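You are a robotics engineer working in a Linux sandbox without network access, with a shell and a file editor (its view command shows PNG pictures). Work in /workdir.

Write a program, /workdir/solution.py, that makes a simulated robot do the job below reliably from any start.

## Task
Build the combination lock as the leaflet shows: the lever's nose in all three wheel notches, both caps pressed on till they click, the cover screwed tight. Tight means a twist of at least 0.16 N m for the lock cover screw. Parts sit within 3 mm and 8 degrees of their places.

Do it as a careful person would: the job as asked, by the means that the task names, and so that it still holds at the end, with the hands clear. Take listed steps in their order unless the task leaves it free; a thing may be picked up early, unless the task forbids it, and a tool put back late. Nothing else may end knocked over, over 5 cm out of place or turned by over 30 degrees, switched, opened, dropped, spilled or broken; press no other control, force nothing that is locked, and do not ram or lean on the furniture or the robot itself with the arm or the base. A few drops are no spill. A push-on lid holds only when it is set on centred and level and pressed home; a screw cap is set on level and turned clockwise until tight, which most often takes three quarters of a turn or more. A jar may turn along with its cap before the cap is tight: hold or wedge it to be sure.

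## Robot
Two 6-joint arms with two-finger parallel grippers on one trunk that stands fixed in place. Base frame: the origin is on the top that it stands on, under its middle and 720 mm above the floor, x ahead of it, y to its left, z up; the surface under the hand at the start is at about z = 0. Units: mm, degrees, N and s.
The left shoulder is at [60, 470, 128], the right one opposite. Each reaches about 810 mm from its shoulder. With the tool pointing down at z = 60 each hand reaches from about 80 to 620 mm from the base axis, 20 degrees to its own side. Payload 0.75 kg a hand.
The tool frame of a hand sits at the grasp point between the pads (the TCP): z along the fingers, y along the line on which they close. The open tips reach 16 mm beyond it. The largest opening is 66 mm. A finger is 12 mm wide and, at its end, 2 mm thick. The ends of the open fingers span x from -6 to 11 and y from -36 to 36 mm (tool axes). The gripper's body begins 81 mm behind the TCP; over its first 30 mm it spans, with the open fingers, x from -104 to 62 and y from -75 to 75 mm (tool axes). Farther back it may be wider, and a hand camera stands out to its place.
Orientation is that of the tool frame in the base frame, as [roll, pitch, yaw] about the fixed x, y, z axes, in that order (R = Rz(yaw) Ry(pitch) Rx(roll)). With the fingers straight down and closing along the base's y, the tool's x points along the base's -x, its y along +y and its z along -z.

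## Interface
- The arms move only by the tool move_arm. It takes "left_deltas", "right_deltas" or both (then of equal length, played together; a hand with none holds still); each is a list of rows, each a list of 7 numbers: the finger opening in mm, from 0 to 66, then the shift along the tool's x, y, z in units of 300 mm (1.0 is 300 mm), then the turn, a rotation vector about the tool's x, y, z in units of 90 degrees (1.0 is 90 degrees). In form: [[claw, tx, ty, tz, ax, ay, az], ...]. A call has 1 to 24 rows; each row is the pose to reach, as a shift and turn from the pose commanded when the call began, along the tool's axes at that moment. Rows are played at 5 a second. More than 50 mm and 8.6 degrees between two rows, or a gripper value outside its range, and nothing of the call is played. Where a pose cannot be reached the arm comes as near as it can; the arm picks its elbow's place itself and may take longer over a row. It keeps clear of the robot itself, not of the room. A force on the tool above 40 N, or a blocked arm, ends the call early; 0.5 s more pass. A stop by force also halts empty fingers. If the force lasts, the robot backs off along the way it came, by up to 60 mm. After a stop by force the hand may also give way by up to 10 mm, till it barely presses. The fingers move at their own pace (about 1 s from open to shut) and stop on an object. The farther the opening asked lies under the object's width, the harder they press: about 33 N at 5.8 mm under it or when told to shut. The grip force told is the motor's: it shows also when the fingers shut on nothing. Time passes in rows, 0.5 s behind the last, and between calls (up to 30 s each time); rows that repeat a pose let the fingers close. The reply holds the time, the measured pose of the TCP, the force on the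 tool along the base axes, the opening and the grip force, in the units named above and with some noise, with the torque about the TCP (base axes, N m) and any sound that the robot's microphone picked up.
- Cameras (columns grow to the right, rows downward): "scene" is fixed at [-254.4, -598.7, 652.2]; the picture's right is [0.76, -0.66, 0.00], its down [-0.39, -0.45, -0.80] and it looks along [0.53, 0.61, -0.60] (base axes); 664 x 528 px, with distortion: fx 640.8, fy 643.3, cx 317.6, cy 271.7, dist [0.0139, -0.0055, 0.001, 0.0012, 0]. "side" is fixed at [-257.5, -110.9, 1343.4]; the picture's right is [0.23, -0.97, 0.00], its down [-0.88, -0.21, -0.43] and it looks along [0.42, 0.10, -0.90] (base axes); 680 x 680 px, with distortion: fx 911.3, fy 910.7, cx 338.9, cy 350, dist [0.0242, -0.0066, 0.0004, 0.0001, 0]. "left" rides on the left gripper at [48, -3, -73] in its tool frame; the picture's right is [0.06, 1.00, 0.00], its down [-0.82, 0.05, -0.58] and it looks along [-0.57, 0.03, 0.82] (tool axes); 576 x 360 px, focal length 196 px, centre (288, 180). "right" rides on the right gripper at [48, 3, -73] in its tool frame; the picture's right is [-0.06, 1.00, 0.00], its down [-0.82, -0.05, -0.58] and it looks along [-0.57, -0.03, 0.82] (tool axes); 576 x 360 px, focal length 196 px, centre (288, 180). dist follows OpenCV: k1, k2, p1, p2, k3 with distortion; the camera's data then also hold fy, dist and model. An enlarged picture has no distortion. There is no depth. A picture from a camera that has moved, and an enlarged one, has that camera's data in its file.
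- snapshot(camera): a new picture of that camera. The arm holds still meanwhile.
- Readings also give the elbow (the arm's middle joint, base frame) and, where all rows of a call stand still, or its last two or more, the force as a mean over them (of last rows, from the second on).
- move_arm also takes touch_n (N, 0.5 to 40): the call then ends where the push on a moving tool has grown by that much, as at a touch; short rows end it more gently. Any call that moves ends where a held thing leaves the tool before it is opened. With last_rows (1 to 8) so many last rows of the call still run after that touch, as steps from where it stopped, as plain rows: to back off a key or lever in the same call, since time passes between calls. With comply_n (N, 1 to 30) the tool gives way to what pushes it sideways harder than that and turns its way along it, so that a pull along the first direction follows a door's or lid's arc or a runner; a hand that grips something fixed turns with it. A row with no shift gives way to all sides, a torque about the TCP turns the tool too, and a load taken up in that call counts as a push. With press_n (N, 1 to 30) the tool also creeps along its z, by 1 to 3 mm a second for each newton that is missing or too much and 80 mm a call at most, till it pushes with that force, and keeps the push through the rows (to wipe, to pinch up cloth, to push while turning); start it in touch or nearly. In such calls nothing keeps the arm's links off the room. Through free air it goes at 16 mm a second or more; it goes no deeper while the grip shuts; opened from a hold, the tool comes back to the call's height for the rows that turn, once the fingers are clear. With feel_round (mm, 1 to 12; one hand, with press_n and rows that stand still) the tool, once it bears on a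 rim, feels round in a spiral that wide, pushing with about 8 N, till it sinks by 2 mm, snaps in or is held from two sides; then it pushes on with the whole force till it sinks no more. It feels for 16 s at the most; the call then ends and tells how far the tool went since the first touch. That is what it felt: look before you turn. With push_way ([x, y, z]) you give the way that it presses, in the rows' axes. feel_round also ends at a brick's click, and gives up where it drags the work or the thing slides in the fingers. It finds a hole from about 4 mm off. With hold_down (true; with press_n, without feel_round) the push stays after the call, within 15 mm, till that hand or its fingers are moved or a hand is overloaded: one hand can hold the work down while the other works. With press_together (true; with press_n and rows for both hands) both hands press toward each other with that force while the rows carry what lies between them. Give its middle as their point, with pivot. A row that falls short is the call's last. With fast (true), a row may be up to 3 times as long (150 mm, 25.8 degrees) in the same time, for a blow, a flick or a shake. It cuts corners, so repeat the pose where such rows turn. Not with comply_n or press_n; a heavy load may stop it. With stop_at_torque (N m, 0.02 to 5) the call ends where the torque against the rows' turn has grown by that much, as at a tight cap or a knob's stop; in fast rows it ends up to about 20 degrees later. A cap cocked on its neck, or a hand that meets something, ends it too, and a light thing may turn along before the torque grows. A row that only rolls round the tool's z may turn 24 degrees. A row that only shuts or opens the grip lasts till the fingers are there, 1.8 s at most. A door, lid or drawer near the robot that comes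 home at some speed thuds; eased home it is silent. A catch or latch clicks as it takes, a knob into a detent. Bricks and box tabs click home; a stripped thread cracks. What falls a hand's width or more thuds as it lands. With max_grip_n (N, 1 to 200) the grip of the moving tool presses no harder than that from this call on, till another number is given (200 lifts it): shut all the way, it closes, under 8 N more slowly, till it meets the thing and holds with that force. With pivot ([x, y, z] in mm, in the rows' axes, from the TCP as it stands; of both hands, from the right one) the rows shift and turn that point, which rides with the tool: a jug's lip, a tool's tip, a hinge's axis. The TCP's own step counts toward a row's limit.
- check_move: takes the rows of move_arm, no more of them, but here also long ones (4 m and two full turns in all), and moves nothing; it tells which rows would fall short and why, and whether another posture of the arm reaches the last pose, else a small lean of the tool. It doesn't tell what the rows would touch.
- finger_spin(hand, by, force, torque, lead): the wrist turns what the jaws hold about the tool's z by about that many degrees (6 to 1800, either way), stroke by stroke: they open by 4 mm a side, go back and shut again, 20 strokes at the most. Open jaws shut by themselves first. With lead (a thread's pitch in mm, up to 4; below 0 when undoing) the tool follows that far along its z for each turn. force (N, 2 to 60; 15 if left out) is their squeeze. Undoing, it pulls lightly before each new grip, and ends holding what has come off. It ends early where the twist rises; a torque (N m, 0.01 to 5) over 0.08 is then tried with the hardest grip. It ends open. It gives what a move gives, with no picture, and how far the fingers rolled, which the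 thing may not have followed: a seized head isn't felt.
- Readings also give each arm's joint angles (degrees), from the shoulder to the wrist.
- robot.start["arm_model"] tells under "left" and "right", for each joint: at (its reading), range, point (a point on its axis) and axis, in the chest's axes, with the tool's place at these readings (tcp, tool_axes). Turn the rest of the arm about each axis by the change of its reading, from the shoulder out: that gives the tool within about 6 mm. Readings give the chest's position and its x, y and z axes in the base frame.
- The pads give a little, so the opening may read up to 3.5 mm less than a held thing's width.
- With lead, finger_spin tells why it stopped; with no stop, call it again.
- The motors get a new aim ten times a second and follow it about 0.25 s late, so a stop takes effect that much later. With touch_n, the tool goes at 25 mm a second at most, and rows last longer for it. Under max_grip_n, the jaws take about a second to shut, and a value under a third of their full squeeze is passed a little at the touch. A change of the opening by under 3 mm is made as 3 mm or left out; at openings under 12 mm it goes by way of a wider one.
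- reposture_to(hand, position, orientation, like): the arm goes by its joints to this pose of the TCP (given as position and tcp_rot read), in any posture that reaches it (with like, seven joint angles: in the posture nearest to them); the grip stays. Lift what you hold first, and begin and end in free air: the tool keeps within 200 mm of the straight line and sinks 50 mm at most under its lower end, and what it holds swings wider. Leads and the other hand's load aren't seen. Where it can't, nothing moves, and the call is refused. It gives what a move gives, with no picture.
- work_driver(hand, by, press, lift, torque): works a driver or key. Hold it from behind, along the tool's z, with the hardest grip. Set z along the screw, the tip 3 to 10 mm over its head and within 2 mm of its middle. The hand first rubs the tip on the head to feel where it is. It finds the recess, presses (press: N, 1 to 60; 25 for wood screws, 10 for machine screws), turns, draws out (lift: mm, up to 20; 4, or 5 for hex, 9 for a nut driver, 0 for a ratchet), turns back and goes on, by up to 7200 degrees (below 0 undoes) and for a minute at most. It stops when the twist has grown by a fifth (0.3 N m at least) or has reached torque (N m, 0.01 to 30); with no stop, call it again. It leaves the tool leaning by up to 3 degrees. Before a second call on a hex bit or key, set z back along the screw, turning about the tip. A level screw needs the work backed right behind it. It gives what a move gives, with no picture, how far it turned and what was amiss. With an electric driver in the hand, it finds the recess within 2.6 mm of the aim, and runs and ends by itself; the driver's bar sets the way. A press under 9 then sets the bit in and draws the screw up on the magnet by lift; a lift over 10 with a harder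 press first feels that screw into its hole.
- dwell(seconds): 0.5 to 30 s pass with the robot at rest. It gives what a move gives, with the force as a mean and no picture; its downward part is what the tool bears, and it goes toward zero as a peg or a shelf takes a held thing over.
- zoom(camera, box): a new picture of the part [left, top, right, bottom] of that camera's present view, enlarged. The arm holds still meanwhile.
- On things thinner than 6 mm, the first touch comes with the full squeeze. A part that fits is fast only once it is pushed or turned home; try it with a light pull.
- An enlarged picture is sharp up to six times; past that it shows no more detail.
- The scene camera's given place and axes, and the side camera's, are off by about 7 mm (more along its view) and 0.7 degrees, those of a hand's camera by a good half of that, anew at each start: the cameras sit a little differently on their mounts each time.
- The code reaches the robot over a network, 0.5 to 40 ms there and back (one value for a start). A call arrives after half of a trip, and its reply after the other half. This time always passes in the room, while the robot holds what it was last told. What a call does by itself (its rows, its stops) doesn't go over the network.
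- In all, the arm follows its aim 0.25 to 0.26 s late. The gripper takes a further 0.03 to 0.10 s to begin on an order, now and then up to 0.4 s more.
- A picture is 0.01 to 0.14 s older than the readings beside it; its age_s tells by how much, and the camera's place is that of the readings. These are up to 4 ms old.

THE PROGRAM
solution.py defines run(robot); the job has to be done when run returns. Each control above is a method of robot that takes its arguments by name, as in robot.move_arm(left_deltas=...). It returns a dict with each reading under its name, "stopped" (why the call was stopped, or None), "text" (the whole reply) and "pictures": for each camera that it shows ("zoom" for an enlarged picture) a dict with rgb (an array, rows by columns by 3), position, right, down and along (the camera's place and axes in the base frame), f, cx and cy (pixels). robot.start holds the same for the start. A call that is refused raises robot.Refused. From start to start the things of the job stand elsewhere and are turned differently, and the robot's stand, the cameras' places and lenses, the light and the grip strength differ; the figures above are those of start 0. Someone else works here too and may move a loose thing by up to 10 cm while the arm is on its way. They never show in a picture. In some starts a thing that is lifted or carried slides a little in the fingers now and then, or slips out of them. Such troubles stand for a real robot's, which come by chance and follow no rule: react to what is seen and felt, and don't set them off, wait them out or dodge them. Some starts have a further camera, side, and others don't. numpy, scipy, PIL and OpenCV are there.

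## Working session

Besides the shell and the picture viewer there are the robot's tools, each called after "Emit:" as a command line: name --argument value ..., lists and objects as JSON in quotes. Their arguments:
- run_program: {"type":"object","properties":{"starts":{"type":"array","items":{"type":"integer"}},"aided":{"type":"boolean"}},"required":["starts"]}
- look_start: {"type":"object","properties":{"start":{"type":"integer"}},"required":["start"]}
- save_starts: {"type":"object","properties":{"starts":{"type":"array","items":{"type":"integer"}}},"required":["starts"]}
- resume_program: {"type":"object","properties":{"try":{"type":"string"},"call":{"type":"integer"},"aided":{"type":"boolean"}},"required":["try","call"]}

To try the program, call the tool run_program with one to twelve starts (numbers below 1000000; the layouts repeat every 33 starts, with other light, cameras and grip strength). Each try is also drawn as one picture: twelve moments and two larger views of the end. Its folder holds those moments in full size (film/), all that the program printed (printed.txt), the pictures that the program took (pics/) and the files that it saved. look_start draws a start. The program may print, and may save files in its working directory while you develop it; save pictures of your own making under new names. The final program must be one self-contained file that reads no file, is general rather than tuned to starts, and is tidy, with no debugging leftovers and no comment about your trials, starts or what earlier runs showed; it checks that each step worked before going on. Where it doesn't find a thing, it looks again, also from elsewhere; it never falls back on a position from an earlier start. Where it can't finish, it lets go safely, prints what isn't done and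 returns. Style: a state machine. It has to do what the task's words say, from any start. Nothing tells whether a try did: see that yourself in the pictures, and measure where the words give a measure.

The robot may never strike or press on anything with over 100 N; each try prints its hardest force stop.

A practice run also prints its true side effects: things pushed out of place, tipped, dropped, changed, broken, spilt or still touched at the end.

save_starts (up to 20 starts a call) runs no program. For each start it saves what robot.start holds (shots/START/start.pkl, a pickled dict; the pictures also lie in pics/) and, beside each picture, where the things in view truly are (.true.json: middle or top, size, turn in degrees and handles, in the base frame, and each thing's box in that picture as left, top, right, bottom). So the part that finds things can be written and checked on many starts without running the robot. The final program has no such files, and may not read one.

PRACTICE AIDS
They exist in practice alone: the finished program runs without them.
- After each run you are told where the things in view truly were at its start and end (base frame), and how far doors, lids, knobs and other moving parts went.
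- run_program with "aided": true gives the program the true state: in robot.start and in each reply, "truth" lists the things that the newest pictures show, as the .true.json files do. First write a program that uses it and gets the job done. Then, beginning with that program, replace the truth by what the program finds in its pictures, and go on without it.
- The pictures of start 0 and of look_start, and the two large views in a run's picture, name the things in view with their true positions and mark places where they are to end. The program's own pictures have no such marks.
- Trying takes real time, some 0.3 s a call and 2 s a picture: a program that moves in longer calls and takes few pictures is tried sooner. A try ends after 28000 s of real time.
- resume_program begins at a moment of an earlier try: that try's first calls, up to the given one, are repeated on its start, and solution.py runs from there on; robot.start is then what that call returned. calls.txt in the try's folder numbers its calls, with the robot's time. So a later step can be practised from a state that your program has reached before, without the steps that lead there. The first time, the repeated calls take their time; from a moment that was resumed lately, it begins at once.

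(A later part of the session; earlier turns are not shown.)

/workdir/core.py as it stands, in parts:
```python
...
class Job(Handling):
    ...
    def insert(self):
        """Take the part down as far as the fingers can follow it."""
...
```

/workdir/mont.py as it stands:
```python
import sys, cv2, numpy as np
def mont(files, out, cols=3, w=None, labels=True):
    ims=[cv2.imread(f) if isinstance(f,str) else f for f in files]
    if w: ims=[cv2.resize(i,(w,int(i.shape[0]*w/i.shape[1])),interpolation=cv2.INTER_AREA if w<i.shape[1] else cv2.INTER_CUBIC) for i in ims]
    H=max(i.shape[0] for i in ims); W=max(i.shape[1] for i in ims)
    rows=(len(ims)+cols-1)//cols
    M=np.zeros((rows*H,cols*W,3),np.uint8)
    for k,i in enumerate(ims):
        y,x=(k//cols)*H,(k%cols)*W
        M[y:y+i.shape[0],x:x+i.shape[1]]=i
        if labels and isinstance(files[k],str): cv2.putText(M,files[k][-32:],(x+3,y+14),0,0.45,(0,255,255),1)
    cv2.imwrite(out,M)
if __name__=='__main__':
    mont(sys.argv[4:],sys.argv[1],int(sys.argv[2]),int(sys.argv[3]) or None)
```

Emit:
run_program --starts '[34,41,42,49,52,53,55,56,60,38,37,57]'

```text
start 34: the program ran to its end; ended at 1625 s after 815 calls; force stops 0; side effects: none; picture: runs/033_start34/film.png
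truly, at the start (base frame, mm): brass lock wheel middle [272.0, 343.0, 21.0], turned -41.0 degrees; wheel spacer middle [347.0, 374.0, 20.0], turned -76.0 degrees; steel lock wheel middle [211.0, 235.0, 21.0], turned -136.0 degrees; wheel spacer middle [361.0, 318.0, 20.0], turned -76.0 degrees; copper lock wheel middle [190.0, 322.0, 21.0], turned -6.0 degrees; wheel spacer middle [375.0, 261.0, 20.0], turned -76.0 degrees; drive disc middle [294.0, 255.0, 21.0], turned -76.0 degrees; lock bolt middle [129.0, -258.0, 18.0], turned 92.0 degrees; lock lever middle [181.0, -56.0, 12.0], turned -133.0 degrees; relock spring middle [400.0, -54.0, 8.0], turned -169.0 degrees; relock plunger middle [231.0, -204.0, 21.0], turned -144.0 degrees; lock cover middle [426.0, 54.0, 39.0], turned -108.0 degrees; post cap middle [351.0, -84.0, 10.0], turned 4.0 degrees; lever cap middle [384.0, -167.0, 16.0], turned -7.0 degrees; lock cover screw middle [183.0, -181.0, 4.0], turned -41.0 degrees; lock cover screw middle [130.0, -4.0, 4.0], turned 30.0 degrees
truly, at the end (base frame, mm): brass lock wheel middle [278.0, 72.0, 37.0], turned -90.0 degrees; wheel spacer middle [278.0, 72.0, 59.0], turned -137.0 degrees; steel lock wheel middle [278.0, 72.0, 45.0], turned -90.0 degrees; wheel spacer middle [278.0, 72.0, 50.0], turned -120.0 degrees; copper lock wheel middle [278.0, 72.0, 54.0], turned -90.0 degrees; wheel spacer middle [278.0, 72.0, 41.0], turned -120.0 degrees; drive disc middle [278.0, 72.0, 64.0], turned -106.0 degrees; lock bolt middle [278.0, 4.0, 47.0], turned -89.0 degrees; lock lever middle [278.0, 34.0, 46.0], turned -91.0 degrees; relock spring middle [309.0, 36.0, 37.0], turned -139.0 degrees; relock plunger middle [309.0, 36.0, 56.0], turned 6.0 degrees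; lock cover middle [279.0, 49.0, 62.0], turned -90.0 degrees; post cap middle [278.0, 72.0, 74.0], turned -46.0 degrees; lever cap middle [278.0, 26.0, 64.0], turned -95.0 degrees; lock cover screw middle [247.0, -4.0, 81.0], turned -136.0 degrees; lock cover screw middle [310.0, 106.0, 81.0], turned -24.0 degrees
The lock is built.

start 41: the program ran to its end; ended at 1662 s after 844 calls; force stops 0; side effects: none; picture: runs/033_start41/film.png
truly, at the start (base frame, mm): brass lock wheel middle [303.0, 341.0, 21.0], turned -51.0 degrees; wheel spacer middle [382.0, 359.0, 20.0], turned -86.0 degrees; steel lock wheel middle [224.0, 245.0, 21.0], turned -146.0 degrees; wheel spacer middle [386.0, 301.0, 20.0], turned -86.0 degrees; copper lock wheel middle [218.0, 335.0, 21.0], turned -16.0 degrees; wheel spacer middle [390.0, 243.0, 20.0], turned -86.0 degrees; drive disc middle [309.0, 251.0, 21.0], turned -86.0 degrees; lock bolt middle [151.0, -102.0, 26.0], turned -38.0 degrees; lock lever middle [87.0, 110.0, 12.0], turned -111.0 degrees; relock spring middle [152.0, -253.0, 6.0], turned -84.0 degrees; relock plunger middle [375.0, 169.0, 11.0], turned 46.0 degrees; lock cover middle [387.0, 73.0, 39.0], turned 178.0 degrees; post cap middle [157.0, -315.0, 6.0], turned -82.0 degrees; lever cap middle [28.0, -97.0, 6.0], turned -143.0 degrees; lock cover screw middle [319.0, -38.0, 4.0], turned -45.0 degrees; lock cover screw middle [337.0, -88.0, 4.0], turned -16.0 degrees
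truly, at the end (base frame, mm): brass lock wheel middle [228.0, 73.0, 37.0], turned -91.0 degrees; wheel spacer middle [228.0, 72.0, 50.0], turned -160.0 degrees; steel lock wheel middle [228.0, 73.0, 45.0], turned -90.0 degrees; wheel spacer middle [228.0, 73.0, 59.0], turned -98.0 degrees; copper lock wheel middle [228.0, 73.0, 54.0], turned -90.0 degrees; wheel spacer middle [228.0, 72.0, 41.0], turned -98.0 degrees; drive disc middle [228.0, 73.0, 64.0], turned -116.0 degrees; lock bolt middle [228.0, 5.0, 47.0], turned -90.0 degrees; lock lever middle [228.0, 36.0, 46.0], turned -88.0 degrees; relock spring middle [259.0, 37.0, 37.0], turned -177.0 degrees; relock plunger middle [258.0, 36.0, 56.0], turned 123.0 degrees; lock cover middle [229.0, 50.0, 62.0], turned -90.0 degrees; post cap middle [228.0, 72.0, 74.0], turned 40.0 degrees; lever cap middle [228.0, 27.0, 64.0], turned -127.0 degrees; lock cover screw middle [260.0, 106.0, 81.0], turned -168.0 degrees; lock cover screw middle [197.0, -4.0, 81.0], turned -172.0 degrees
The lock is built.

start 42: the program ran to its end; ended at 1230 s after 621 calls; force stops 0; side effects: none; picture: runs/033_start42/film.png
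truly, at the start (base frame, mm): brass lock wheel middle [381.0, 347.0, 21.0], turned -62.0 degrees; wheel spacer middle [462.0, 349.0, 20.0], turned -97.0 degrees; steel lock wheel middle [285.0, 269.0, 21.0], turned -157.0 degrees; wheel spacer middle [454.0, 292.0, 20.0], turned -97.0 degrees; copper lock wheel middle [296.0, 358.0, 21.0], turned -27.0 degrees; wheel spacer middle [447.0, 234.0, 20.0], turned -97.0 degrees; drive disc middle [369.0, 257.0, 21.0], turned -97.0 degrees; lock bolt middle [223.0, -161.0, 28.0], turned 106.0 degrees; lock lever middle [203.0, -279.0, 9.0], turned 124.0 degrees; relock spring middle [328.0, -238.0, 18.0], turned 31.0 degrees; relock plunger middle [179.0, 9.0, 11.0], turned 142.0 degrees; lock cover middle [441.0, 79.0, 39.0], turned -131.0 degrees; post cap middle [136.0, -142.0, 6.0], turned 141.0 degrees; lever cap middle [369.0, -31.0, 6.0], turned -57.0 degrees; lock cover screw middle [491.0, -121.0, 4.0], turned -122.0 degrees; lock cover screw middle [220.0, -340.0, 4.0], turned -7.0 degrees
truly, at the end (base frame, mm): brass lock wheel middle [278.0, 72.0, 37.0], turned -91.0 degrees; wheel spacer middle [278.0, 72.0, 50.0], turned -160.0 degrees; steel lock wheel middle [278.0, 72.0, 45.0], turned -90.0 degrees; wheel spacer middle [278.0, 72.0, 41.0], turned -113.0 degrees; copper lock wheel middle [278.0, 73.0, 54.0], turned -91.0 degrees; wheel spacer middle [278.0, 72.0, 59.0], turned -115.0 degrees; drive disc middle [278.0, 72.0, 64.0], turned -144.0 degrees; lock bolt middle [278.0, 5.0, 47.0], turned -90.0 degrees; lock lever middle [278.0, 35.0, 46.0], turned -89.0 degrees; relock spring middle [310.0, 36.0, 37.0], turned -44.0 degrees; relock plunger middle [308.0, 36.0, 56.0], turned -158.0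 degrees; lock cover middle [277.0, 49.0, 62.0], turned -90.0 degrees; post cap middle [278.0, 72.0, 74.0], turned -41.0 degrees; lever cap middle [278.0, 26.0, 64.0], turned 107.0 degrees; lock cover screw middle [247.0, -4.0, 81.0], turned 103.0 degrees; lock cover screw middle [310.0, 106.0, 81.0], turned 134.0 degrees
The lock is built.

start 49: the program ran to its end; ended at 1703 s after 689 calls; force stops 0; side effects: none; picture: runs/033_start49/film.png
truly, at the start (base frame, mm): brass lock wheel middle [280.0, 567.0, 21.0], turned -30.0 degrees; wheel spacer middle [347.0, 613.0, 20.0], turned -65.0 degrees; steel lock wheel middle [242.0, 450.0, 21.0], turned -125.0 degrees; wheel spacer middle [372.0, 561.0, 20.0], turned -65.0 degrees; copper lock wheel middle [203.0, 531.0, 21.0], turned 5.0 degrees; wheel spacer middle [397.0, 509.0, 20.0], turned -65.0 degrees; drive disc middle [319.0, 486.0, 21.0], turned -65.0 degrees; lock bolt middle [255.0, -39.0, 28.0], turned 168.0 degrees; lock lever middle [40.0, 181.0, 12.0], turned 72.0 degrees; relock spring middle [157.0, -111.0, 8.0], turned 37.0 degrees; relock plunger middle [155.0, 295.0, 11.0], turned 21.0 degrees; lock cover middle [419.0, 300.0, 39.0], turned -79.0 degrees; post cap middle [164.0, -67.0, 6.0], turned 78.0 degrees; lever cap middle [383.0, 18.0, 8.0], turned 90.0 degrees; lock cover screw middle [91.0, 121.0, 4.0], turned 72.0 degrees; lock cover screw middle [308.0, -111.0, 4.0], turned -115.0 degrees
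truly, at the end (base frame, mm): brass lock wheel middle [278.0, 272.0, 37.0], turned -90.0 degrees; wheel spacer middle [278.0, 272.0, 59.0], turned -143.0 degrees; steel lock wheel middle [278.0, 272.0, 45.0], turned -91.0 degrees; wheel spacer middle [278.0, 272.0, 41.0], turned -153.0 degrees; copper lock wheel middle [278.0, 272.0, 54.0], turned -90.0 degrees; wheel spacer middle [278.0, 272.0, 50.0], turned -143.0 degrees; drive disc middle [278.0, 272.0, 64.0], turned -111.0 degrees; lock bolt middle [278.0, 204.0, 47.0], turned -90.0 degrees; lock lever middle [-23.0, 113.0, 12.0], turned 72.0 degrees; relock spring middle [157.0, -111.0, 8.0], turned 37.0 degrees; relock plunger middle [155.0, 295.0, 11.0], turned 21.0 degrees; lock cover middle [419.0, 300.0, 39.0], turned -79.0 degrees; post cap middle [278.0, 272.0, 74.0], turned -12.0 degrees; lever cap middle [383.0, 18.0, 8.0], turned 90.0 degrees; lock cover screw middle [91.0, 121.0, 4.0], turned 72.0 degrees; lock cover screw middle [308.0, -111.0, 4.0], turned -115.0 degrees
Not done: fit the lever, fit the lever cap, fit the spring, fit the plunger, fit the cover, fit the screw 1, fit the screw 2, tighten screw 1, tighten screw 2. The last trouble: the lever is not to be seen.

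start 52: the program ran to its end; ended at 1395 s after 673 calls; force stops 0; side effects: none; picture: runs/033_start52/film.png
truly, at the start (base frame, mm): brass lock wheel middle [288.0, 348.0, 21.0], turned -45.0 degrees; wheel spacer middle [365.0, 374.0, 20.0], turned -80.0 degrees; steel lock wheel middle [220.0, 245.0, 21.0], turned -140.0 degrees; wheel spacer middle [375.0, 317.0, 20.0], turned -80.0 degrees; copper lock wheel middle [204.0, 334.0, 21.0], turned -10.0 degrees; wheel spacer middle [384.0, 260.0, 20.0], turned -80.0 degrees; drive disc middle [303.0, 259.0, 21.0], turned -80.0 degrees; lock bolt middle [56.0, -218.0, 18.0], turned 50.0 degrees; lock lever middle [421.0, -298.0, 12.0], turned -36.0 degrees; relock spring middle [484.0, -89.0, 8.0], turned -157.0 degrees; relock plunger middle [176.0, -162.0, 7.0], turned 92.0 degrees; lock cover middle [435.0, 85.0, 39.0], turned -66.0 degrees; post cap middle [285.0, -111.0, 16.0], turned -58.0 degrees; lever cap middle [89.0, -23.0, 6.0], turned -70.0 degrees; lock cover screw middle [325.0, -63.0, 8.0], turned 81.0 degrees; lock cover screw middle [493.0, -255.0, 4.0], turned 59.0 degrees
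truly, at the end (base frame, mm): brass lock wheel middle [278.0, 72.0, 37.0], turned -90.0 degrees; wheel spacer middle [278.0, 72.0, 41.0], turned -142.0 degrees; steel lock wheel middle [277.0, 72.0, 45.0], turned -90.0 degrees; wheel spacer middle [278.0, 72.0, 50.0], turned -107.0 degrees; copper lock wheel middle [278.0, 73.0, 54.0], turned -89.0 degrees; wheel spacer middle [278.0, 73.0, 59.0], turned -107.0 degrees; drive disc middle [278.0, 72.0, 64.0], turned -95.0 degrees; lock bolt middle [278.0, 5.0, 47.0], turned -90.0 degrees; lock lever middle [278.0, 35.0, 46.0], turned -90.0 degrees; relock plunger middle [309.0, 36.0, 56.0], turned 60.0 degrees; lock cover middle [278.0, 49.0, 62.0], turned -90.0 degrees; post cap middle [278.0, 72.0, 74.0], turned 91.0 degrees; lever cap middle [278.0, 27.0, 64.0], turned -174.0 degrees; lock cover screw middle [247.0, -4.0, 81.0], turned 42.0 degrees; lock cover screw middle [310.0, 106.0, 81.0], turned 158.0 degrees; lamp hood middle [425.0, -445.0, 50.0], turned -90.0 degrees
The lock is built.

start 53: the program ran to its end; ended at 1755 s after 861 calls; force stops 0; side effects: none; picture: runs/033_start53/film.png
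truly, at the start (base frame, mm): brass lock wheel middle [281.0, 345.0, 21.0], turned -85.0 degrees; wheel spacer middle [357.0, 316.0, 20.0], turned -120.0 degrees; steel lock wheel middle [163.0, 309.0, 21.0], turned -180.0 degrees; wheel spacer middle [328.0, 266.0, 20.0], turned -120.0 degrees; copper lock wheel middle [207.0, 387.0, 21.0], turned -50.0 degrees; wheel spacer middle [300.0, 215.0, 20.0], turned -120.0 degrees; drive disc middle [237.0, 266.0, 21.0], turned -120.0 degrees; lock bolt middle [272.0, -222.0, 28.0], turned 36.0 degrees; lock lever middle [163.0, 17.0, 12.0], turned 67.0 degrees; relock spring middle [106.0, -262.0, 8.0], turned 99.0 degrees; relock plunger middle [156.0, -223.0, 11.0], turned -140.0 degrees; lock cover middle [458.0, 118.0, 39.0], turned -92.0 degrees; post cap middle [338.0, -63.0, 6.0], turned -36.0 degrees; lever cap middle [314.0, -308.0, 6.0], turned 101.0 degrees; lock cover screw middle [375.0, 11.0, 4.0], turned 38.0 degrees; lock cover screw middle [237.0, -279.0, 14.0], turned 166.0 degrees
truly, at the end (base frame, mm): brass lock wheel middle [278.0, 72.0, 37.0], turned -90.0 degrees; wheel spacer middle [278.0, 72.0, 41.0], turned -164.0 degrees; steel lock wheel middle [278.0, 72.0, 45.0], turned -90.0 degrees; wheel spacer middle [278.0, 72.0, 50.0], turned -165.0 degrees; copper lock wheel middle [278.0, 73.0, 54.0], turned -90.0 degrees; wheel spacer middle [278.0, 72.0, 59.0], turned -150.0 degrees; drive disc middle [278.0, 72.0, 64.0], turned -150.0 degrees; lock bolt middle [278.0, 4.0, 47.0], turned -90.0 degrees; lock lever middle [278.0, 34.0, 46.0], turned -91.0 degrees; relock spring middle [309.0, 37.0, 37.0], turned -3.0 degrees; relock plunger middle [309.0, 36.0, 56.0], turned -5.0 degrees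; lock cover middle [277.0, 51.0, 62.0], turned -90.0 degrees; post cap middle [278.0, 72.0, 74.0], turned 0.0 degrees; lock cover screw middle [247.0, -4.0, 81.0], turned -167.0 degrees; lock cover screw middle [212.0, -302.0, 4.0], turned -177.0 degrees; lamp hood middle [425.0, -445.0, 50.0], turned -90.0 degrees
Not done: fit the screw 2, tighten screw 1, tighten screw 2. The last trouble: no grip leads the screw 2 to its place.

start 55: the program ran to its end; ended at 1287 s after 664 calls; force stops 0; side effects: none; picture: runs/033_start55/film.png
truly, at the start (base frame, mm): brass lock wheel middle [264.0, 371.0, 21.0], turned -45.0 degrees; wheel spacer middle [341.0, 397.0, 20.0], turned -80.0 degrees; steel lock wheel middle [196.0, 267.0, 21.0], turned -140.0 degrees; wheel spacer middle [351.0, 340.0, 20.0], turned -80.0 degrees; copper lock wheel middle [180.0, 356.0, 21.0], turned -10.0 degrees; wheel spacer middle [361.0, 283.0, 20.0], turned -80.0 degrees; drive disc middle [280.0, 282.0, 21.0], turned -80.0 degrees; lock bolt middle [304.0, -265.0, 27.0], turned -94.0 degrees; lock lever middle [247.0, -270.0, 17.0], turned 85.0 degrees; relock spring middle [233.0, -172.0, 18.0], turned 128.0 degrees; relock plunger middle [124.0, -10.0, 11.0], turned 77.0 degrees; lock cover middle [416.0, 108.0, 39.0], turned -90.0 degrees; post cap middle [107.0, -286.0, 6.0], turned -22.0 degrees; lever cap middle [419.0, 13.0, 6.0], turned 17.0 degrees; lock cover screw middle [143.0, -174.0, 4.0], turned -138.0 degrees; lock cover screw middle [95.0, -135.0, 4.0], turned -12.0 degrees
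truly, at the end (base frame, mm): brass lock wheel middle [278.0, 72.0, 37.0], turned -90.0 degrees; wheel spacer middle [278.0, 72.0, 59.0], turned -127.0 degrees; steel lock wheel middle [278.0, 72.0, 45.0], turned -90.0 degrees; wheel spacer middle [278.0, 72.0, 50.0], turned -106.0 degrees; copper lock wheel middle [278.0, 72.0, 54.0], turned -90.0 degrees; wheel spacer middle [277.0, 72.0, 41.0], turned -121.0 degrees; drive disc middle [277.0, 72.0, 64.0], turned -96.0 degrees; lock bolt middle [278.0, 4.0, 47.0], turned -90.0 degrees; lock lever middle [278.0, 34.0, 46.0], turned -89.0 degrees; relock spring middle [309.0, 36.0, 37.0], turned 41.0 degrees; relock plunger middle [309.0, 35.0, 56.0], turned 136.0 degrees; lock cover middle [277.0, 51.0, 62.0], turned -90.0 degrees; post cap middle [278.0, 72.0, 74.0], turned -172.0 degrees; lever cap middle [278.0, 26.0, 64.0], turned 77.0 degrees; lock cover screw middle [310.0, 106.0, 81.0], turned 113.0 degrees; lock cover screw middle [247.0, -4.0, 81.0], turned 97.0 degrees
The lock is built.

start 56: the program ran to its end; ended at 1613 s after 784 calls; force stops 0; side effects: none; picture: runs/033_start56/film.png
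truly, at the start (base frame, mm): brass lock wheel middle [330.0, 440.0, 21.0], turned -93.0 degrees; wheel spacer middle [401.0, 401.0, 20.0], turned -128.0 degrees; steel lock wheel middle [208.0, 421.0, 21.0], turned 172.0 degrees; wheel spacer middle [366.0, 355.0, 20.0], turned -128.0 degrees; copper lock wheel middle [263.0, 492.0, 21.0], turned -58.0 degrees; wheel spacer middle [330.0, 309.0, 20.0], turned -128.0 degrees; drive disc middle [275.0, 369.0, 21.0], turned -128.0 degrees; lock bolt middle [64.0, 146.0, 18.0], turned 86.0 degrees; lock lever middle [142.0, -216.0, 12.0], turned 47.0 degrees; relock spring middle [80.0, 63.0, 8.0], turned 6.0 degrees; relock plunger middle [68.0, 29.0, 11.0], turned -134.0 degrees; lock cover middle [353.0, 149.0, 39.0], turned -87.0 degrees; post cap middle [131.0, 3.0, 6.0], turned -102.0 degrees; lever cap middle [208.0, -141.0, 16.0], turned 154.0 degrees; lock cover screw middle [343.0, -59.0, 8.0], turned -31.0 degrees; lock cover screw middle [404.0, -201.0, 4.0], turned 32.0 degrees
truly, at the end (base frame, mm): brass lock wheel middle [228.0, 172.0, 37.0], turned -90.0 degrees; wheel spacer middle [228.0, 172.0, 41.0], turned 115.0 degrees; steel lock wheel middle [228.0, 172.0, 45.0], turned -90.0 degrees; wheel spacer middle [228.0, 172.0, 50.0], turned -135.0 degrees; copper lock wheel middle [228.0, 172.0, 54.0], turned -89.0 degrees; wheel spacer middle [228.0, 172.0, 59.0], turned -159.0 degrees; drive disc middle [228.0, 172.0, 64.0], turned -172.0 degrees; lock bolt middle [228.0, 104.0, 47.0], turned -91.0 degrees; lock lever middle [229.0, 134.0, 46.0], turned -90.0 degrees; relock spring middle [258.0, 136.0, 37.0], turned -9.0 degrees; relock plunger middle [68.0, 29.0, 11.0], turned -134.0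 degrees; lock cover middle [353.0, 149.0, 39.0], turned -87.0 degrees; post cap middle [228.0, 172.0, 74.0], turned 90.0 degrees; lever cap middle [228.0, 126.0, 64.0], turned -25.0 degrees; lock cover screw middle [343.0, -59.0, 8.0], turned -31.0 degrees; lock cover screw middle [404.0, -201.0, 4.0], turned 32.0 degrees
Not done: fit the plunger, fit the cover, fit the screw 1, fit the screw 2, tighten screw 1, tighten screw 2. The last trouble: the arm met something on its way down.

start 60: the program ran to its end; ended at 1698 s after 844 calls; force stops 0; side effects: none; picture: runs/033_start60/film.png
truly, at the start (base frame, mm): brass lock wheel middle [265.0, 335.0, 21.0], turned -42.0 degrees; wheel spacer middle [340.0, 366.0, 20.0], turned -77.0 degrees; steel lock wheel middle [203.0, 228.0, 21.0], turned -137.0 degrees; wheel spacer middle [353.0, 310.0, 20.0], turned -77.0 degrees; copper lock wheel middle [182.0, 315.0, 21.0], turned -7.0 degrees; wheel spacer middle [367.0, 253.0, 20.0], turned -77.0 degrees; drive disc middle [286.0, 247.0, 21.0], turned -77.0 degrees; lock bolt middle [149.0, 29.0, 18.0], turned 8.0 degrees; lock lever middle [248.0, -180.0, 22.0], turned -25.0 degrees; relock spring middle [453.0, 244.0, 8.0], turned -107.0 degrees; relock plunger middle [111.0, -51.0, 11.0], turned 37.0 degrees; lock cover middle [441.0, 59.0, 39.0], turned 114.0 degrees; post cap middle [133.0, -180.0, 6.0], turned 124.0 degrees; lever cap middle [73.0, -102.0, 6.0], turned -42.0 degrees; lock cover screw middle [178.0, -60.0, 4.0], turned -37.0 degrees; lock cover screw middle [503.0, -252.0, 4.0], turned -26.0 degrees
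truly, at the end (base frame, mm): brass lock wheel middle [278.0, 73.0, 37.0], turned -90.0 degrees; wheel spacer middle [278.0, 73.0, 59.0], turned -121.0 degrees; steel lock wheel middle [278.0, 73.0, 45.0], turned -91.0 degrees; wheel spacer middle [278.0, 72.0, 50.0], turned -106.0 degrees; copper lock wheel middle [278.0, 73.0, 54.0], turned -90.0 degrees; wheel spacer middle [278.0, 72.0, 41.0], turned -120.0 degrees; drive disc middle [278.0, 73.0, 64.0], turned -90.0 degrees; lock bolt middle [278.0, 4.0, 47.0], turned -90.0 degrees; lock lever middle [279.0, 34.0, 46.0], turned -91.0 degrees; relock spring middle [309.0, 36.0, 37.0], turned -61.0 degrees; relock plunger middle [309.0, 37.0, 56.0], turned 23.0 degrees; lock cover middle [277.0, 50.0, 62.0], turned -90.0 degrees; post cap middle [278.0, 72.0, 74.0], turned -26.0 degrees; lever cap middle [278.0, 26.0, 64.0], turned -176.0 degrees; lock cover screw middle [247.0, -4.0, 81.0], turned 113.0 degrees; lock cover screw middle [310.0, 106.0, 81.0], turned -149.0 degrees
The lock is built.

start 38: the program ran to its end; ended at 1700 s after 833 calls; force stops 0; side effects: none; picture: runs/033_start38/film.png
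truly, at the start (base frame, mm): brass lock wheel middle [267.0, 325.0, 21.0], turned -41.0 degrees; wheel spacer middle [342.0, 357.0, 20.0], turned -76.0 degrees; steel lock wheel middle [207.0, 217.0, 21.0], turned -136.0 degrees; wheel spacer middle [356.0, 301.0, 20.0], turned -76.0 degrees; copper lock wheel middle [185.0, 304.0, 21.0], turned -6.0 degrees; wheel spacer middle [370.0, 244.0, 20.0], turned -76.0 degrees; drive disc middle [289.0, 237.0, 21.0], turned -76.0 degrees; lock bolt middle [75.0, -175.0, 18.0], turned -82.0 degrees; lock lever middle [413.0, -36.0, 12.0], turned 1.0 degrees; relock spring middle [478.0, -38.0, 8.0], turned 5.0 degrees; relock plunger middle [76.0, -110.0, 11.0], turned 154.0 degrees; lock cover middle [422.0, 80.0, 39.0], turned -90.0 degrees; post cap middle [276.0, -144.0, 16.0], turned -12.0 degrees; lever cap middle [164.0, -54.0, 6.0], turned 73.0 degrees; lock cover screw middle [191.0, -143.0, 4.0], turned 136.0 degrees; lock cover screw middle [301.0, -313.0, 4.0], turned -125.0 degrees
truly, at the end (base frame, mm): brass lock wheel middle [278.0, 72.0, 37.0], turned -91.0 degrees; wheel spacer middle [278.0, 72.0, 59.0], turned -89.0 degrees; steel lock wheel middle [278.0, 72.0, 45.0], turned -89.0 degrees; wheel spacer middle [278.0, 72.0, 50.0], turned -103.0 degrees; copper lock wheel middle [278.0, 72.0, 54.0], turned -89.0 degrees; wheel spacer middle [278.0, 72.0, 41.0], turned -122.0 degrees; drive disc middle [278.0, 72.0, 64.0], turned -76.0 degrees; lock bolt middle [278.0, 5.0, 47.0], turned -90.0 degrees; lock lever middle [278.0, 35.0, 46.0], turned -90.0 degrees; relock spring middle [309.0, 36.0, 37.0], turned 78.0 degrees; relock plunger middle [309.0, 36.0, 56.0], turned -10.0 degrees;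 lock cover middle [278.0, 51.0, 62.0], turned -90.0 degrees; post cap middle [278.0, 72.0, 74.0], turned -150.0 degrees; lever cap middle [278.0, 27.0, 64.0], turned -21.0 degrees; lock cover screw middle [247.0, -4.0, 81.0], turned -53.0 degrees; lock cover screw middle [301.0, -313.0, 4.0], turned -125.0 degrees
Not done: fit the screw 2, tighten screw 1, tighten screw 2. The last trouble: no grip leads the screw 2 to its place.

start 37: the program ran to its end; ended at 1901 s after 978 calls; force stops 0; side effects: none; picture: runs/033_start37/film.png
truly, at the start (base frame, mm): brass lock wheel middle [416.0, 324.0, 21.0], turned -56.0 degrees; wheel spacer middle [497.0, 335.0, 20.0], turned -91.0 degrees; steel lock wheel middle [330.0, 235.0, 21.0], turned -151.0 degrees; wheel spacer middle [495.0, 277.0, 20.0], turned -91.0 degrees; copper lock wheel middle [331.0, 325.0, 21.0], turned -21.0 degrees; wheel spacer middle [494.0, 219.0, 20.0], turned -91.0 degrees; drive disc middle [414.0, 234.0, 21.0], turned -91.0 degrees; lock bolt middle [245.0, -197.0, 28.0], turned -77.0 degrees; lock lever middle [166.0, -287.0, 12.0], turned -9.0 degrees; relock spring middle [415.0, -321.0, 8.0], turned 31.0 degrees; relock plunger middle [253.0, -70.0, 21.0], turned -170.0 degrees; lock cover middle [454.0, 56.0, 39.0], turned -100.0 degrees; post cap middle [483.0, -68.0, 6.0], turned -71.0 degrees; lever cap middle [215.0, -283.0, 6.0], turned 60.0 degrees; lock cover screw middle [187.0, 63.0, 4.0], turned 33.0 degrees; lock cover screw middle [199.0, -231.0, 14.0], turned 174.0 degrees
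truly, at the end (base frame, mm): brass lock wheel middle [278.0, 72.0, 37.0], turned -91.0 degrees; wheel spacer middle [278.0, 73.0, 59.0], turned -138.0 degrees; steel lock wheel middle [278.0, 73.0, 45.0], turned -90.0 degrees; wheel spacer middle [278.0, 73.0, 50.0], turned -33.0 degrees; copper lock wheel middle [278.0, 73.0, 54.0], turned -90.0 degrees; wheel spacer middle [278.0, 72.0, 41.0], turned -48.0 degrees; drive disc middle [278.0, 73.0, 64.0], turned -107.0 degrees; lock bolt middle [278.0, 5.0, 47.0], turned -91.0 degrees; lock lever middle [278.0, 34.0, 46.0], turned -89.0 degrees; relock spring middle [308.0, 37.0, 37.0], turned -105.0 degrees; relock plunger middle [309.0, 36.0, 56.0], turned 113.0 degrees; lock cover middle [279.0, 50.0, 62.0], turned -90.0 degrees; post cap middle [278.0, 72.0, 74.0], turned -133.0 degrees; lever cap middle [278.0, 26.0, 64.0], turned -31.0 degrees; lock cover screw middle [247.0, -4.0, 81.0], turned 113.0 degrees; lock cover screw middle [310.0, 106.0, 81.0], turned -44.0 degrees
The lock is built.

start 57: the program ran to its end; ended at 1805 s after 884 calls; force stops 0; side effects: none; picture: runs/033_start57/film.png
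truly, at the start (base frame, mm): brass lock wheel middle [349.0, 351.0, 21.0], turned -84.0 degrees; wheel spacer middle [425.0, 323.0, 20.0], turned -119.0 degrees; steel lock wheel middle [231.0, 313.0, 21.0], turned -179.0 degrees; wheel spacer middle [397.0, 272.0, 20.0], turned -119.0 degrees; copper lock wheel middle [274.0, 392.0, 21.0], turned -49.0 degrees; wheel spacer middle [369.0, 222.0, 20.0], turned -119.0 degrees; drive disc middle [305.0, 272.0, 21.0], turned -119.0 degrees; lock bolt middle [107.0, 32.0, 18.0], turned 73.0 degrees; lock lever middle [122.0, -93.0, 12.0], turned 11.0 degrees; relock spring middle [238.0, -148.0, 18.0], turned 119.0 degrees; relock plunger middle [163.0, -41.0, 11.0], turned 41.0 degrees; lock cover middle [441.0, 48.0, 39.0], turned -68.0 degrees; post cap middle [149.0, -270.0, 6.0], turned 39.0 degrees; lever cap middle [170.0, -200.0, 6.0], turned -165.0 degrees; lock cover screw middle [537.0, -217.0, 4.0], turned -23.0 degrees; lock cover screw middle [480.0, -152.0, 4.0], turned -109.0 degrees
truly, at the end (base frame, mm): brass lock wheel middle [278.0, 72.0, 37.0], turned -91.0 degrees; wheel spacer middle [278.0, 72.0, 59.0], turned -166.0 degrees; steel lock wheel middle [278.0, 72.0, 45.0], turned -91.0 degrees; wheel spacer middle [278.0, 73.0, 50.0], turned -164.0 degrees; copper lock wheel middle [278.0, 73.0, 54.0], turned -91.0 degrees; wheel spacer middle [278.0, 72.0, 41.0], turned -151.0 degrees; drive disc middle [278.0, 72.0, 64.0], turned -150.0 degrees; lock bolt middle [278.0, 4.0, 47.0], turned -89.0 degrees; lock lever middle [277.0, 34.0, 46.0], turned -90.0 degrees; relock spring middle [310.0, 37.0, 37.0], turned 31.0 degrees; relock plunger middle [309.0, 36.0, 56.0], turned 176.0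 degrees; lock cover middle [278.0, 50.0, 62.0], turned -89.0 degrees; post cap middle [278.0, 72.0, 74.0], turned -95.0 degrees; lever cap middle [277.0, 26.0, 64.0], turned 91.0 degrees; lock cover screw middle [247.0, -4.0, 81.0], turned -90.0 degrees; lock cover screw middle [310.0, 106.0, 81.0], turned -64.0 degrees
The lock is built.
```

```bash
cd /workdir; for d in runs/033_start*; do echo "=== $d"; grep -hE "TROUBLE|>> |CLOSER|WATCHDOG" $d/notes.txt | grep -v "torque grew" | grep -v "heard: snap" | grep -vE ">> move_arm stops so far: [0-9]+$" | cut -c1-190; awk '/== align/{p=$4" "$5} /PECK/{c[p]++} END{for(k in c) printf "%s=%d; ", k, c[k]; print ""}' $d/notes.txt; done
```

```text
=== runs/033_start34
[283] CLOSER post cap [120.  61.] 3 0.0 False
[283] TROUBLE look_closer Trouble('the post cap is not to be seen')
spacer 2=1; spacer 3=2; 
=== runs/033_start37
[214] CLOSER spacer 3 [508. 325.] 3 0.73 [504.97 327.34  17.87   0.    -0.01   0.  ]
[611] TROUBLE peck Trouble('the screw 2 does not find its way in')
[726] CLOSER screw 2 [281. -28.] 3 0.46 [281.99 -27.09  26.61  -3.77  75.94   4.82]
[726] TROUBLE plan Trouble('no grip leads the screw 2 to its place')
lever call=7; screw 2=5; lever cap=3; 
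=== runs/033_start38
[504] CLOSER screw 2 [380. 328.] 3 0.26 [ 380.13  320.62    2.55 -122.59  -57.81   96.52]
[512] CLOSER screw 2 [ 572. -206.] 3 0.0 False
[520] CLOSER screw 2 [ 584. -234.] 3 0.12 [ 597.89 -232.57    3.97    0.78   65.49  -22.4 ]
[527] CLOSER screw 2 [ 306. -307.] 3 0.3 [ 299.92 -315.47    2.67  -32.93   89.13  -15.3 ]
[534] CLOSER screw 2 [431. -21.] 3 0.0 False
[534] TROUBLE look_closer Trouble('the screw 2 is not to be seen')
[636] CLOSER screw 2 [276. -25.] 3 0.43 [280.76 -25.49  27.85  -6.02  75.83   7.7 ]
[636] TROUBLE plan Trouble('no grip leads the screw 2 to its place')
[733] TROUBLE plan Trouble('no grip leads the screw 2 to its place')
[829] TROUBLE plan Trouble('no grip leads the screw 2 to its place')
[833] WATCHDOG
post cap=2; copper wheel=2; 
=== runs/033_start41
[493]   >> move_arm heard: thud | stopped in row 24 (right hand): the held thing left the tool; the commanded pose is now the measured one
[493] TROUBLE set_down Trouble('the arm was stopped on its way')
[611] CLOSER screw 1 [100. -80.] 3 0.54 [ 97.36 -80.74   5.34 -92.7   28.46 118.67]
post cap=1; lever call=4; 
=== runs/033_start42

=== runs/033_start49
[292] CLOSER lever [ 40. 182.] 3 0.0 False
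[298] CLOSER lever [ 41. 183.] 3 0.0 False
[298] TROUBLE look_closer Trouble('the lever is not to be seen')
[401] CLOSER lever [253. 284.] 3 0.2 [259.42 293.86  35.13  68.07 -71.15 -71.14]
[408] CLOSER lever [415. 296.] 3 0.16 [405.47 294.65  71.73 121.97 -10.83 121.98]
[414] CLOSER lever [249. 287.] 3 0.21 [236.46 288.43  34.95  68.91  69.83  69.84]
[420] CLOSER lever [160. 295.] 3 0.0 False
[425] TROUBLE look_closer Trouble('there is no clear way')
[529] CLOSER lever [422. 297.] 3 0.15 [416.3  311.38  88.23 116.16 -20.93 116.15]
[535] CLOSER lever [161. 295.] 3 0.0 False
[541] CLOSER lever [308. 208.] 3 0.21 [315.01 207.41  35.87  69.33 -69.24 -69.24]
[549] CLOSER lever [ 292. -280.] 3 0.35 [ 307.95 -296.32   16.38  -17.58 -102.55 -128.6 ]
[549] TROUBLE look_closer Trouble('the lever is not to be seen')
[658] CLOSER lever [266. 301.] 3 0.29 [265.47 286.07  26.15  67.1   69.69  66.71]
[665] CLOSER lever [420. 296.] 3 0.15 [415.64 309.3   87.69 117.63 -18.52 117.62]
[671] CLOSER lever [161. 295.] 3 0.13 [155.9  292.96  -0.59  -0.01   0.01 110.31]
[678] CLOSER lever [273. 296.] 3 0.34 [269.   289.26  35.04 108.67  -1.44  98.42]
[684] CLOSER lever [254. 295.] 3 0.2 [236.13 288.07  35.28  68.94  69.81  69.81]
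[684] TROUBLE look_closer Trouble('the lever is not to be seen')
[689] WATCHDOG

=== runs/033_start52
[439] CLOSER screw 1 [130.  60.] 3 0.56 [127.87  57.47   4.47 -77.31  44.91  98.96]

=== runs/033_start53
[180]   >> move_arm stopped in row 5 (left hand): the held thing left the tool; the commanded pose is now the measured one
[180] TROUBLE grasp Trouble('the arm was stopped while rising')
[615]   >> move_arm stopped in row 14 (right hand): the held thing left the tool; the commanded pose is now the measured one
[629] CLOSER screw 2 [ 243. -278.] 3 0.22 [ 251.81 -281.37    4.72  -60.57   57.78   77.53]
[635] CLOSER screw 2 [ 248. -282.] 3 0.24 [ 256.03 -284.89   11.27  -29.51   78.16  118.26]
[641] CLOSER screw 2 [ 245. -282.] 3 0.2 [ 254.79 -284.54   13.81  -59.35   58.55   75.98]
[648] CLOSER screw 2 [327. -72.] 3 0.0 False
[654] CLOSER screw 2 [ 221. -204.] 3 0.16 [ 221.12 -209.99    4.48   -0.23   75.99    0.3 ]
[654] TROUBLE look_closer Trouble('the screw 2 is not to be seen')
[758] CLOSER screw 2 [289. -18.] 3 0.52 [ 290.    -22.24   33.63   23.29   70.42 -103.61]
[758] TROUBLE plan Trouble('no grip leads the screw 2 to its place')
[857] TROUBLE plan Trouble('no grip leads the screw 2 to its place')
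[861] WATCHDOG
plunger call=1; screw 1=1; 
=== runs/033_start55
[498]   >> move_arm right hand out of reach, approached as far as the arm can: row 1 (row 1: the arm can't take that pose from this posture; short by 0.0 mm and 3.0 degrees)
spring call=1; 
=== runs/033_start56
[267] CLOSER post cap [127.   5.] 3 0.0 False
[274] CLOSER post cap [127.   5.] 3 0.0 False
[274] TROUBLE look_closer Trouble('the post cap is not to be seen')
[399] CLOSER post cap [190. -64.] 3 0.45 [ 196.94  -59.29   20.55  110.26   29.81 -110.23]
[443]   >> move_arm stopped in row 12 (left hand): the held thing left the tool; the commanded pose is now the measured one
[443] TROUBLE align Trouble('the arm was stopped on its way')
[555] CLOSER bolt [214.  37.] 3 0.67 [213.32  52.18  18.59  29.99  32.1  -87.79]
[672]   >> move_arm left hand out of reach, approached as far as the arm can: row 1 (row 1: the arm would meet the robot's body; short by 8.0 mm and 0.0 degrees)
[672] TROUBLE grasp Trouble('the arm met something on its way down')
[777]   >> move_arm left hand out of reach, approached as far as the arm can: row 1 (row 1: the arm would meet the robot's body; short by 7.0 mm and 0.0 degrees)
[777] TROUBLE grasp Trouble('the arm met something on its way down')
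[784] WATCHDOG
spacer 2=1; 
=== runs/033_start57
[209] CLOSER spacer 3 [424. 321.] 3 0.68 [420.71 321.46  17.89   0.    -0.    -0.  ]
[513]   >> move_arm left hand out of reach, approached as far as the arm can: row 1 (row 1: the arm can't take that pose from this posture; short by 0.0 mm and 3.0 degrees)
[516] TROUBLE inspect Trouble('the screw 2 is not in the lock')
[525] CLOSER screw 2 [309. 105.] 3 0.31 [306.81 106.65  83.03   0.43 170.92 -19.38]
[525] TROUBLE look_closer Trouble('the screw 2 is not to be seen')
[630] CLOSER screw 2 [269. -21.] 3 0.53 [274.45 -24.4   26.5   58.52 116.96 -56.58]
[630] TROUBLE plan Trouble('no grip leads the screw 2 to its place')

=== runs/033_start60
[479] TROUBLE inspect Trouble('the screw 1 is not in the lock')
[487] CLOSER screw 1 [245.  -2.] 3 0.36 [245.88  -0.5   80.19  45.71  47.61 -91.14]
[487] TROUBLE look_closer Trouble('the screw 1 is not to be seen')
[591] CLOSER screw 1 [331.  10.] 3 0.0 False
[600] CLOSER screw 1 [174. -58.] 3 0.57 [175.36 -56.96   5.33 -91.58  29.83 117.26]
[670]   >> move_arm stopped in row 14 (right hand): the held thing left the tool; the commanded pose is now the measured one
[702] CLOSER screw 2 [88. 88.] 3 0.51 [ 90.62  91.73   5.16 -37.77  69.19  48.34]
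lever call=1; cover call=1; 
```

```bash
cd /workdir; cat > /tmp/d9.py <<'EOF'
import sys; sys.path.insert(0,'/workdir')
from dev.ctx import *
def last_zooms(R, n, k=3): return [i for i in range(n+1) if R.L[i][0]=='zoom'][-k:]
out=[]
for run, n in (('033_start38',527),('033_start38',636),('033_start57',525),('033_start60',487)):
    R = Run(run); out += [R.files[i] for i in last_zooms(R,n)]
print(' '.join(out))
EOF
python3 mont.py /tmp/m.png 3 420 $(./py -W ignore /tmp/d9.py); grep -h "FOUND screw " runs/033_start38/notes.txt | cut -c1-420
```

```text
[95] FOUND screw 1 [(182, -148, 0.36, 0.36), (572, -206, 0.28, 0.18), (584, -234, 0.26, 0.16), (519, -368, 0.22, 0.0), (283, 202, 0.19, 0.03), (516, -361, 0.19, 0.0), (3, -114, 0.17, 0.0), (306, -307, 0.15, 0.21), (376, 302, 0.13, 0.01), (431, -21, 0.13, 0.2)] [ 182.49 -145.97    5.21  110.39    0.84 -141.3 ]
[95] FOUND screw 2 [(572, -206, 0.28, 0.18), (584, -234, 0.26, 0.16), (519, -368, 0.22, 0.0), (283, 202, 0.19, 0.03), (516, -361, 0.19, 0.0), (3, -114, 0.17, 0.0), (306, -307, 0.15, 0.21), (376, 302, 0.13, 0.01), (431, -21, 0.13, 0.2), (277, -262, 0.13, 0.0), (511, -82, 0.12, 0.16), (219, -106, 0.12, 0.01), (356, 204, 0.12, 0.0), (437, -9, 0.12, 0.15), (231, -411, 0.11, 0.15), (315, 226, 0.11, 0.0), (280, 204, 0.11, 
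[629] FOUND screw 2 [(300, -314, 0.15, 0.41), (183, 297, 0.14, 0.03), (265, 317, 0.14, 0.01), (277, -261, 0.13, 0.0), (203, 212, 0.13, 0.02), (214, -113, 0.12, 0.0), (348, -311, 0.12, 0.0), (378, 300, 0.1, 0.01), (247, 350, 0.1, 0.02), (213, 344, 0.1, 0.02)] [ 297.92 -315.56    5.02   -3.99   75.93    5.1 ]
[629] FOUND screw 2 [(301, -44, 0.5, 0.0), (273, -26, 0.49, 0.67)] [280.22 -25.2   27.67   2.52  75.97  -3.23]
[733] FOUND screw 2 [(298, -314, 0.2, 0.37), (264, 319, 0.14, 0.02), (519, -371, 0.13, 0.0), (339, 350, 0.13, 0.01), (202, 212, 0.12, 0.02), (276, -261, 0.12, 0.0), (353, -198, 0.12, 0.01), (501, 249, 0.11, 0.21), (320, 415, 0.1, 0.0), (183, 298, 0.1, 0.04)] [ 297.62 -315.56    4.62   -4.85   75.9     6.21]
[733] FOUND screw 2 [(274, -25, 0.55, 0.47)] [ 280.92  -25.07   26.16    0.   -180.     -0.  ]
[829] FOUND screw 2 [(275, -261, 0.15, 0.0), (265, 319, 0.14, 0.03), (298, -312, 0.13, 0.42), (234, -131, 0.12, 0.0), (321, 410, 0.12, 0.0), (340, 350, 0.11, 0.01), (248, 350, 0.1, 0.01), (99, -349, 0.1, 0.0), (510, -103, 0.1, 0.16), (-4, -111, 0.1, 0.0)] [ 298.05 -316.13    5.03   -5.46   75.86    6.99]
[829] FOUND screw 2 [(243, -9, 0.52, 0.37), (480, -20, 0.46, 0.0), (522, -215, 0.45, 0.0), (498, -154, 0.44, 0.0), (274, -28, 0.43, 0.65)] [281.   -23.87  27.13  59.27  58.61 -75.86]
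```

View /tmp/m.png

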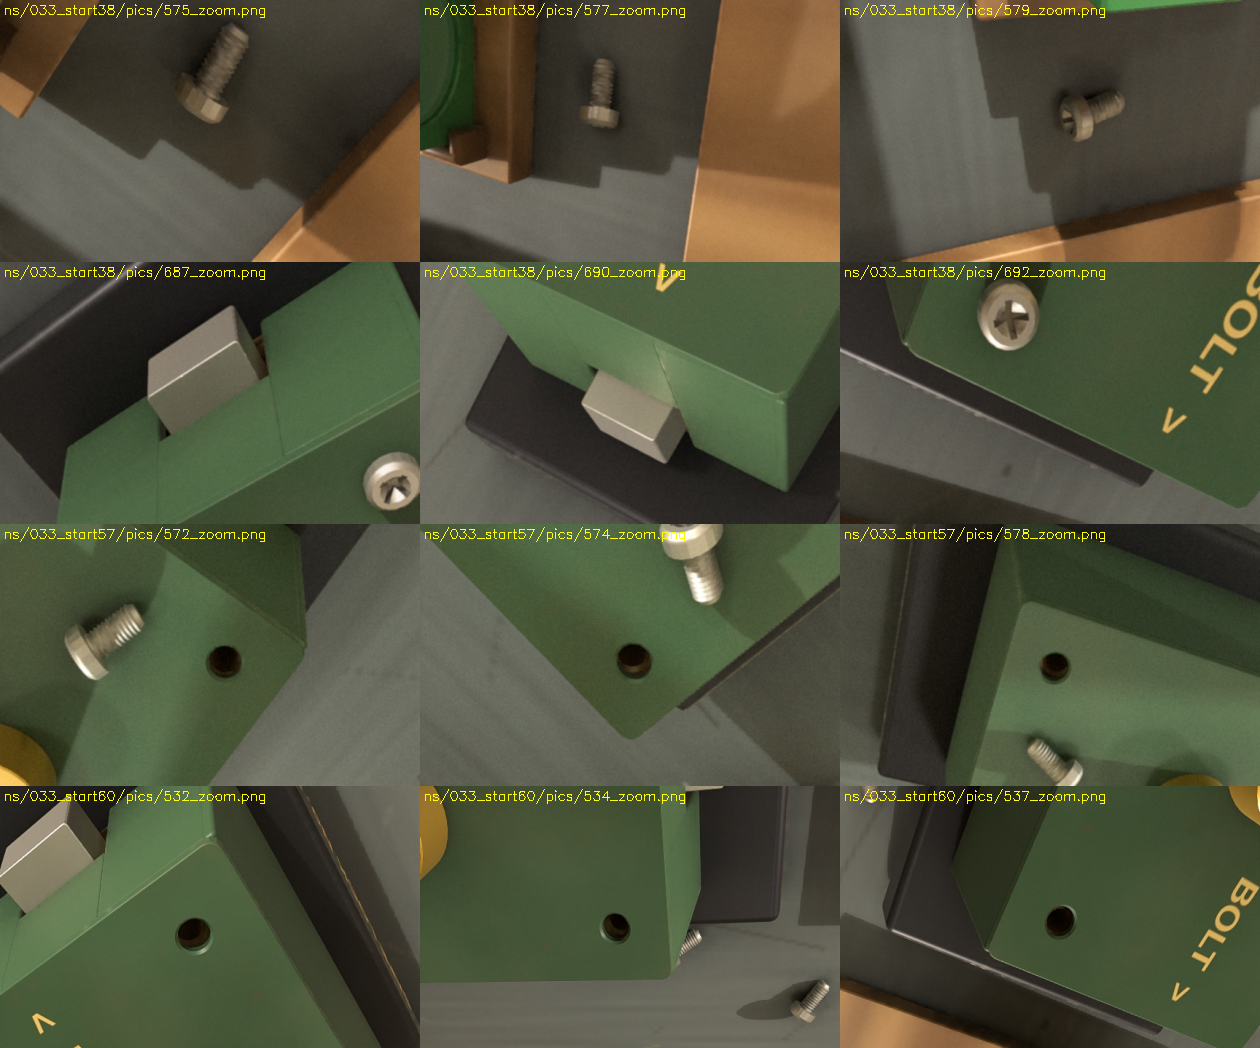

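```bash
cd /workdir; show() { awk -v a=$2 -v b=$3 '{n=substr($1,2)+0} n>=a && n<=b' runs/$1/notes.txt | grep -E "PLAN|HELD|push|PECK|SEATED|stroke|grip |>>|land|== " | cut -c1-165; }; echo 57; show 033_start57 484 516; echo 60; show 033_start60 452 479
```

```text
57
[484] == approach screw 2 call 484 t 928.6 real 2130 cpu 195
[487]   land [-0.6   0.75 -0.57] [ 0.08 -0.14  0.29 -0.06 -0.26 -0.08]
[488] == grasp screw 2 call 488 t 937.9 real 2140 cpu 195
[489]   land [-0.61 -0.91  0.64] [ 0.17 -0.08 -0.09 -0.03 -0.08  0.14]
[490]   grip 9.4 32.7 miss [ 0.76 -0.   -0.22]
[491] == align screw 2 call 491 t 943.0 real 2146 cpu 195
[494]   land [-0.63  0.06  0.84] [ 0.11 -0.12 -0.03 -0.17  0.11  0.04]
[496]   HELD [-0.43  0.06  0.08  0.07  0.6   1.22] [0.7]
[496] == enter screw 2 call 496 t 953.6 real 2166 cpu 196
[497]   land [-0.18 -0.08  0.17] [ 0.07 -0.03 -0.04 -0.12  0.02  0.1 ]
[498]   push 7.0 0 [-0.36 -0.5   0.96] [1.9, -2.1, 4.3] 9.4
[498] == push_in screw 2 call 498 t 957.4 real 2173 cpu 196
[499]   push 4 0 [-0.35 -0.5   3.97] [2.4, -1.3, 7.8] 9.4
[500]   push 1 0 [-0.13 -0.9   6.88] [2.3, -0.8, 12.5] 9.4
[503] == run_down screw 2 call 503 t 964.2 real 2192 cpu 196
[505]   land [-1.45  0.1   1.01] [ 0.14 -0.48  0.52  0.02 -0.44  0.29]
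[507] SEATED screw 2 [-1.35  0.72 -3.21 -1.8  -1.5  -0.02] [0.43, 0.17, 0.17]
[508]   land [ 2.25 -5.13 11.34] [ 0.12 -0.69 -1.19  0.04  0.21 -0.14]
[509]   land [ 4.46 -0.14  5.15] [-0.42 -0.34 -0.51 -0.1   0.02 -0.15]
[510]   land [ 0.24 -1.13  6.16] [ 0.04 -0.56 -0.36  0.03  0.29  0.07]
[511]   land [ 0.35 -1.53  5.76] [ 0.04 -0.53 -0.34  0.08  0.14  0.16]
[513]   >> move_arm left hand out of reach, approached as far as the arm can: row 1 (row 1: the arm can't take that pose from this posture; short by 0.0 mm and 3.0 d
[514] == inspect screw 2 call 514 t 985.1 real 2241 cpu 196
[516] SEATED screw 2 [-0.12 -0.12 -2.39 -0.21 -0.17  0.  ] [0.27, 0.21, 0.14]
[516] == look_closer screw 2 call 516 t 985.1 real 2245 cpu 197
60
[453] == run_down screw 1 call 453 t 797.5 real 1814 cpu 166
[456]   land [0.15 0.36 0.31] [-0.06 -0.02 -0.03  0.15 -0.08  0.16]
[458] SEATED screw 1 [-0.29  0.25 -1.76 -0.5  -0.31 -0.  ] [0.37, 0.28, 0.2]
[459]   land [-2.25  0.88  0.96] [ 0.3  -0.3   0.33 -0.06 -0.37  0.11]
[460]   land [ 0.4  -0.23  1.08] [-0.01  0.13 -0.42 -0.1   0.54 -0.09]
[461]   land [0.27 0.79 0.92] [ 0.06  0.09 -0.32 -0.15  0.16  0.19]
[462]   land [1.   0.07 0.68] [-0.11  0.11 -0.33  0.03  0.27 -0.12]
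[464]   stroke 15.5 [0.04, -0.12, 0.11] [ 0.77 -0.38  0.79]
[468]   stroke 9.7 [0.01, 0.04, 0.09] [-1.32  2.07  0.74]
[472]   stroke 9.7 [0.13, 0.05, 0.09] [ 1.73 -1.57  0.68]
[477] == inspect screw 1 call 477 t 855.6 real 1971 cpu 167
[479] SEATED screw 1 [ 0.07 -0.18  0.77  0.08  0.11 -0.  ] [0.16, 0.15, 0.06]
[479] == look_closer screw 1 call 479 t 855.6 real 1973 cpu 167
```

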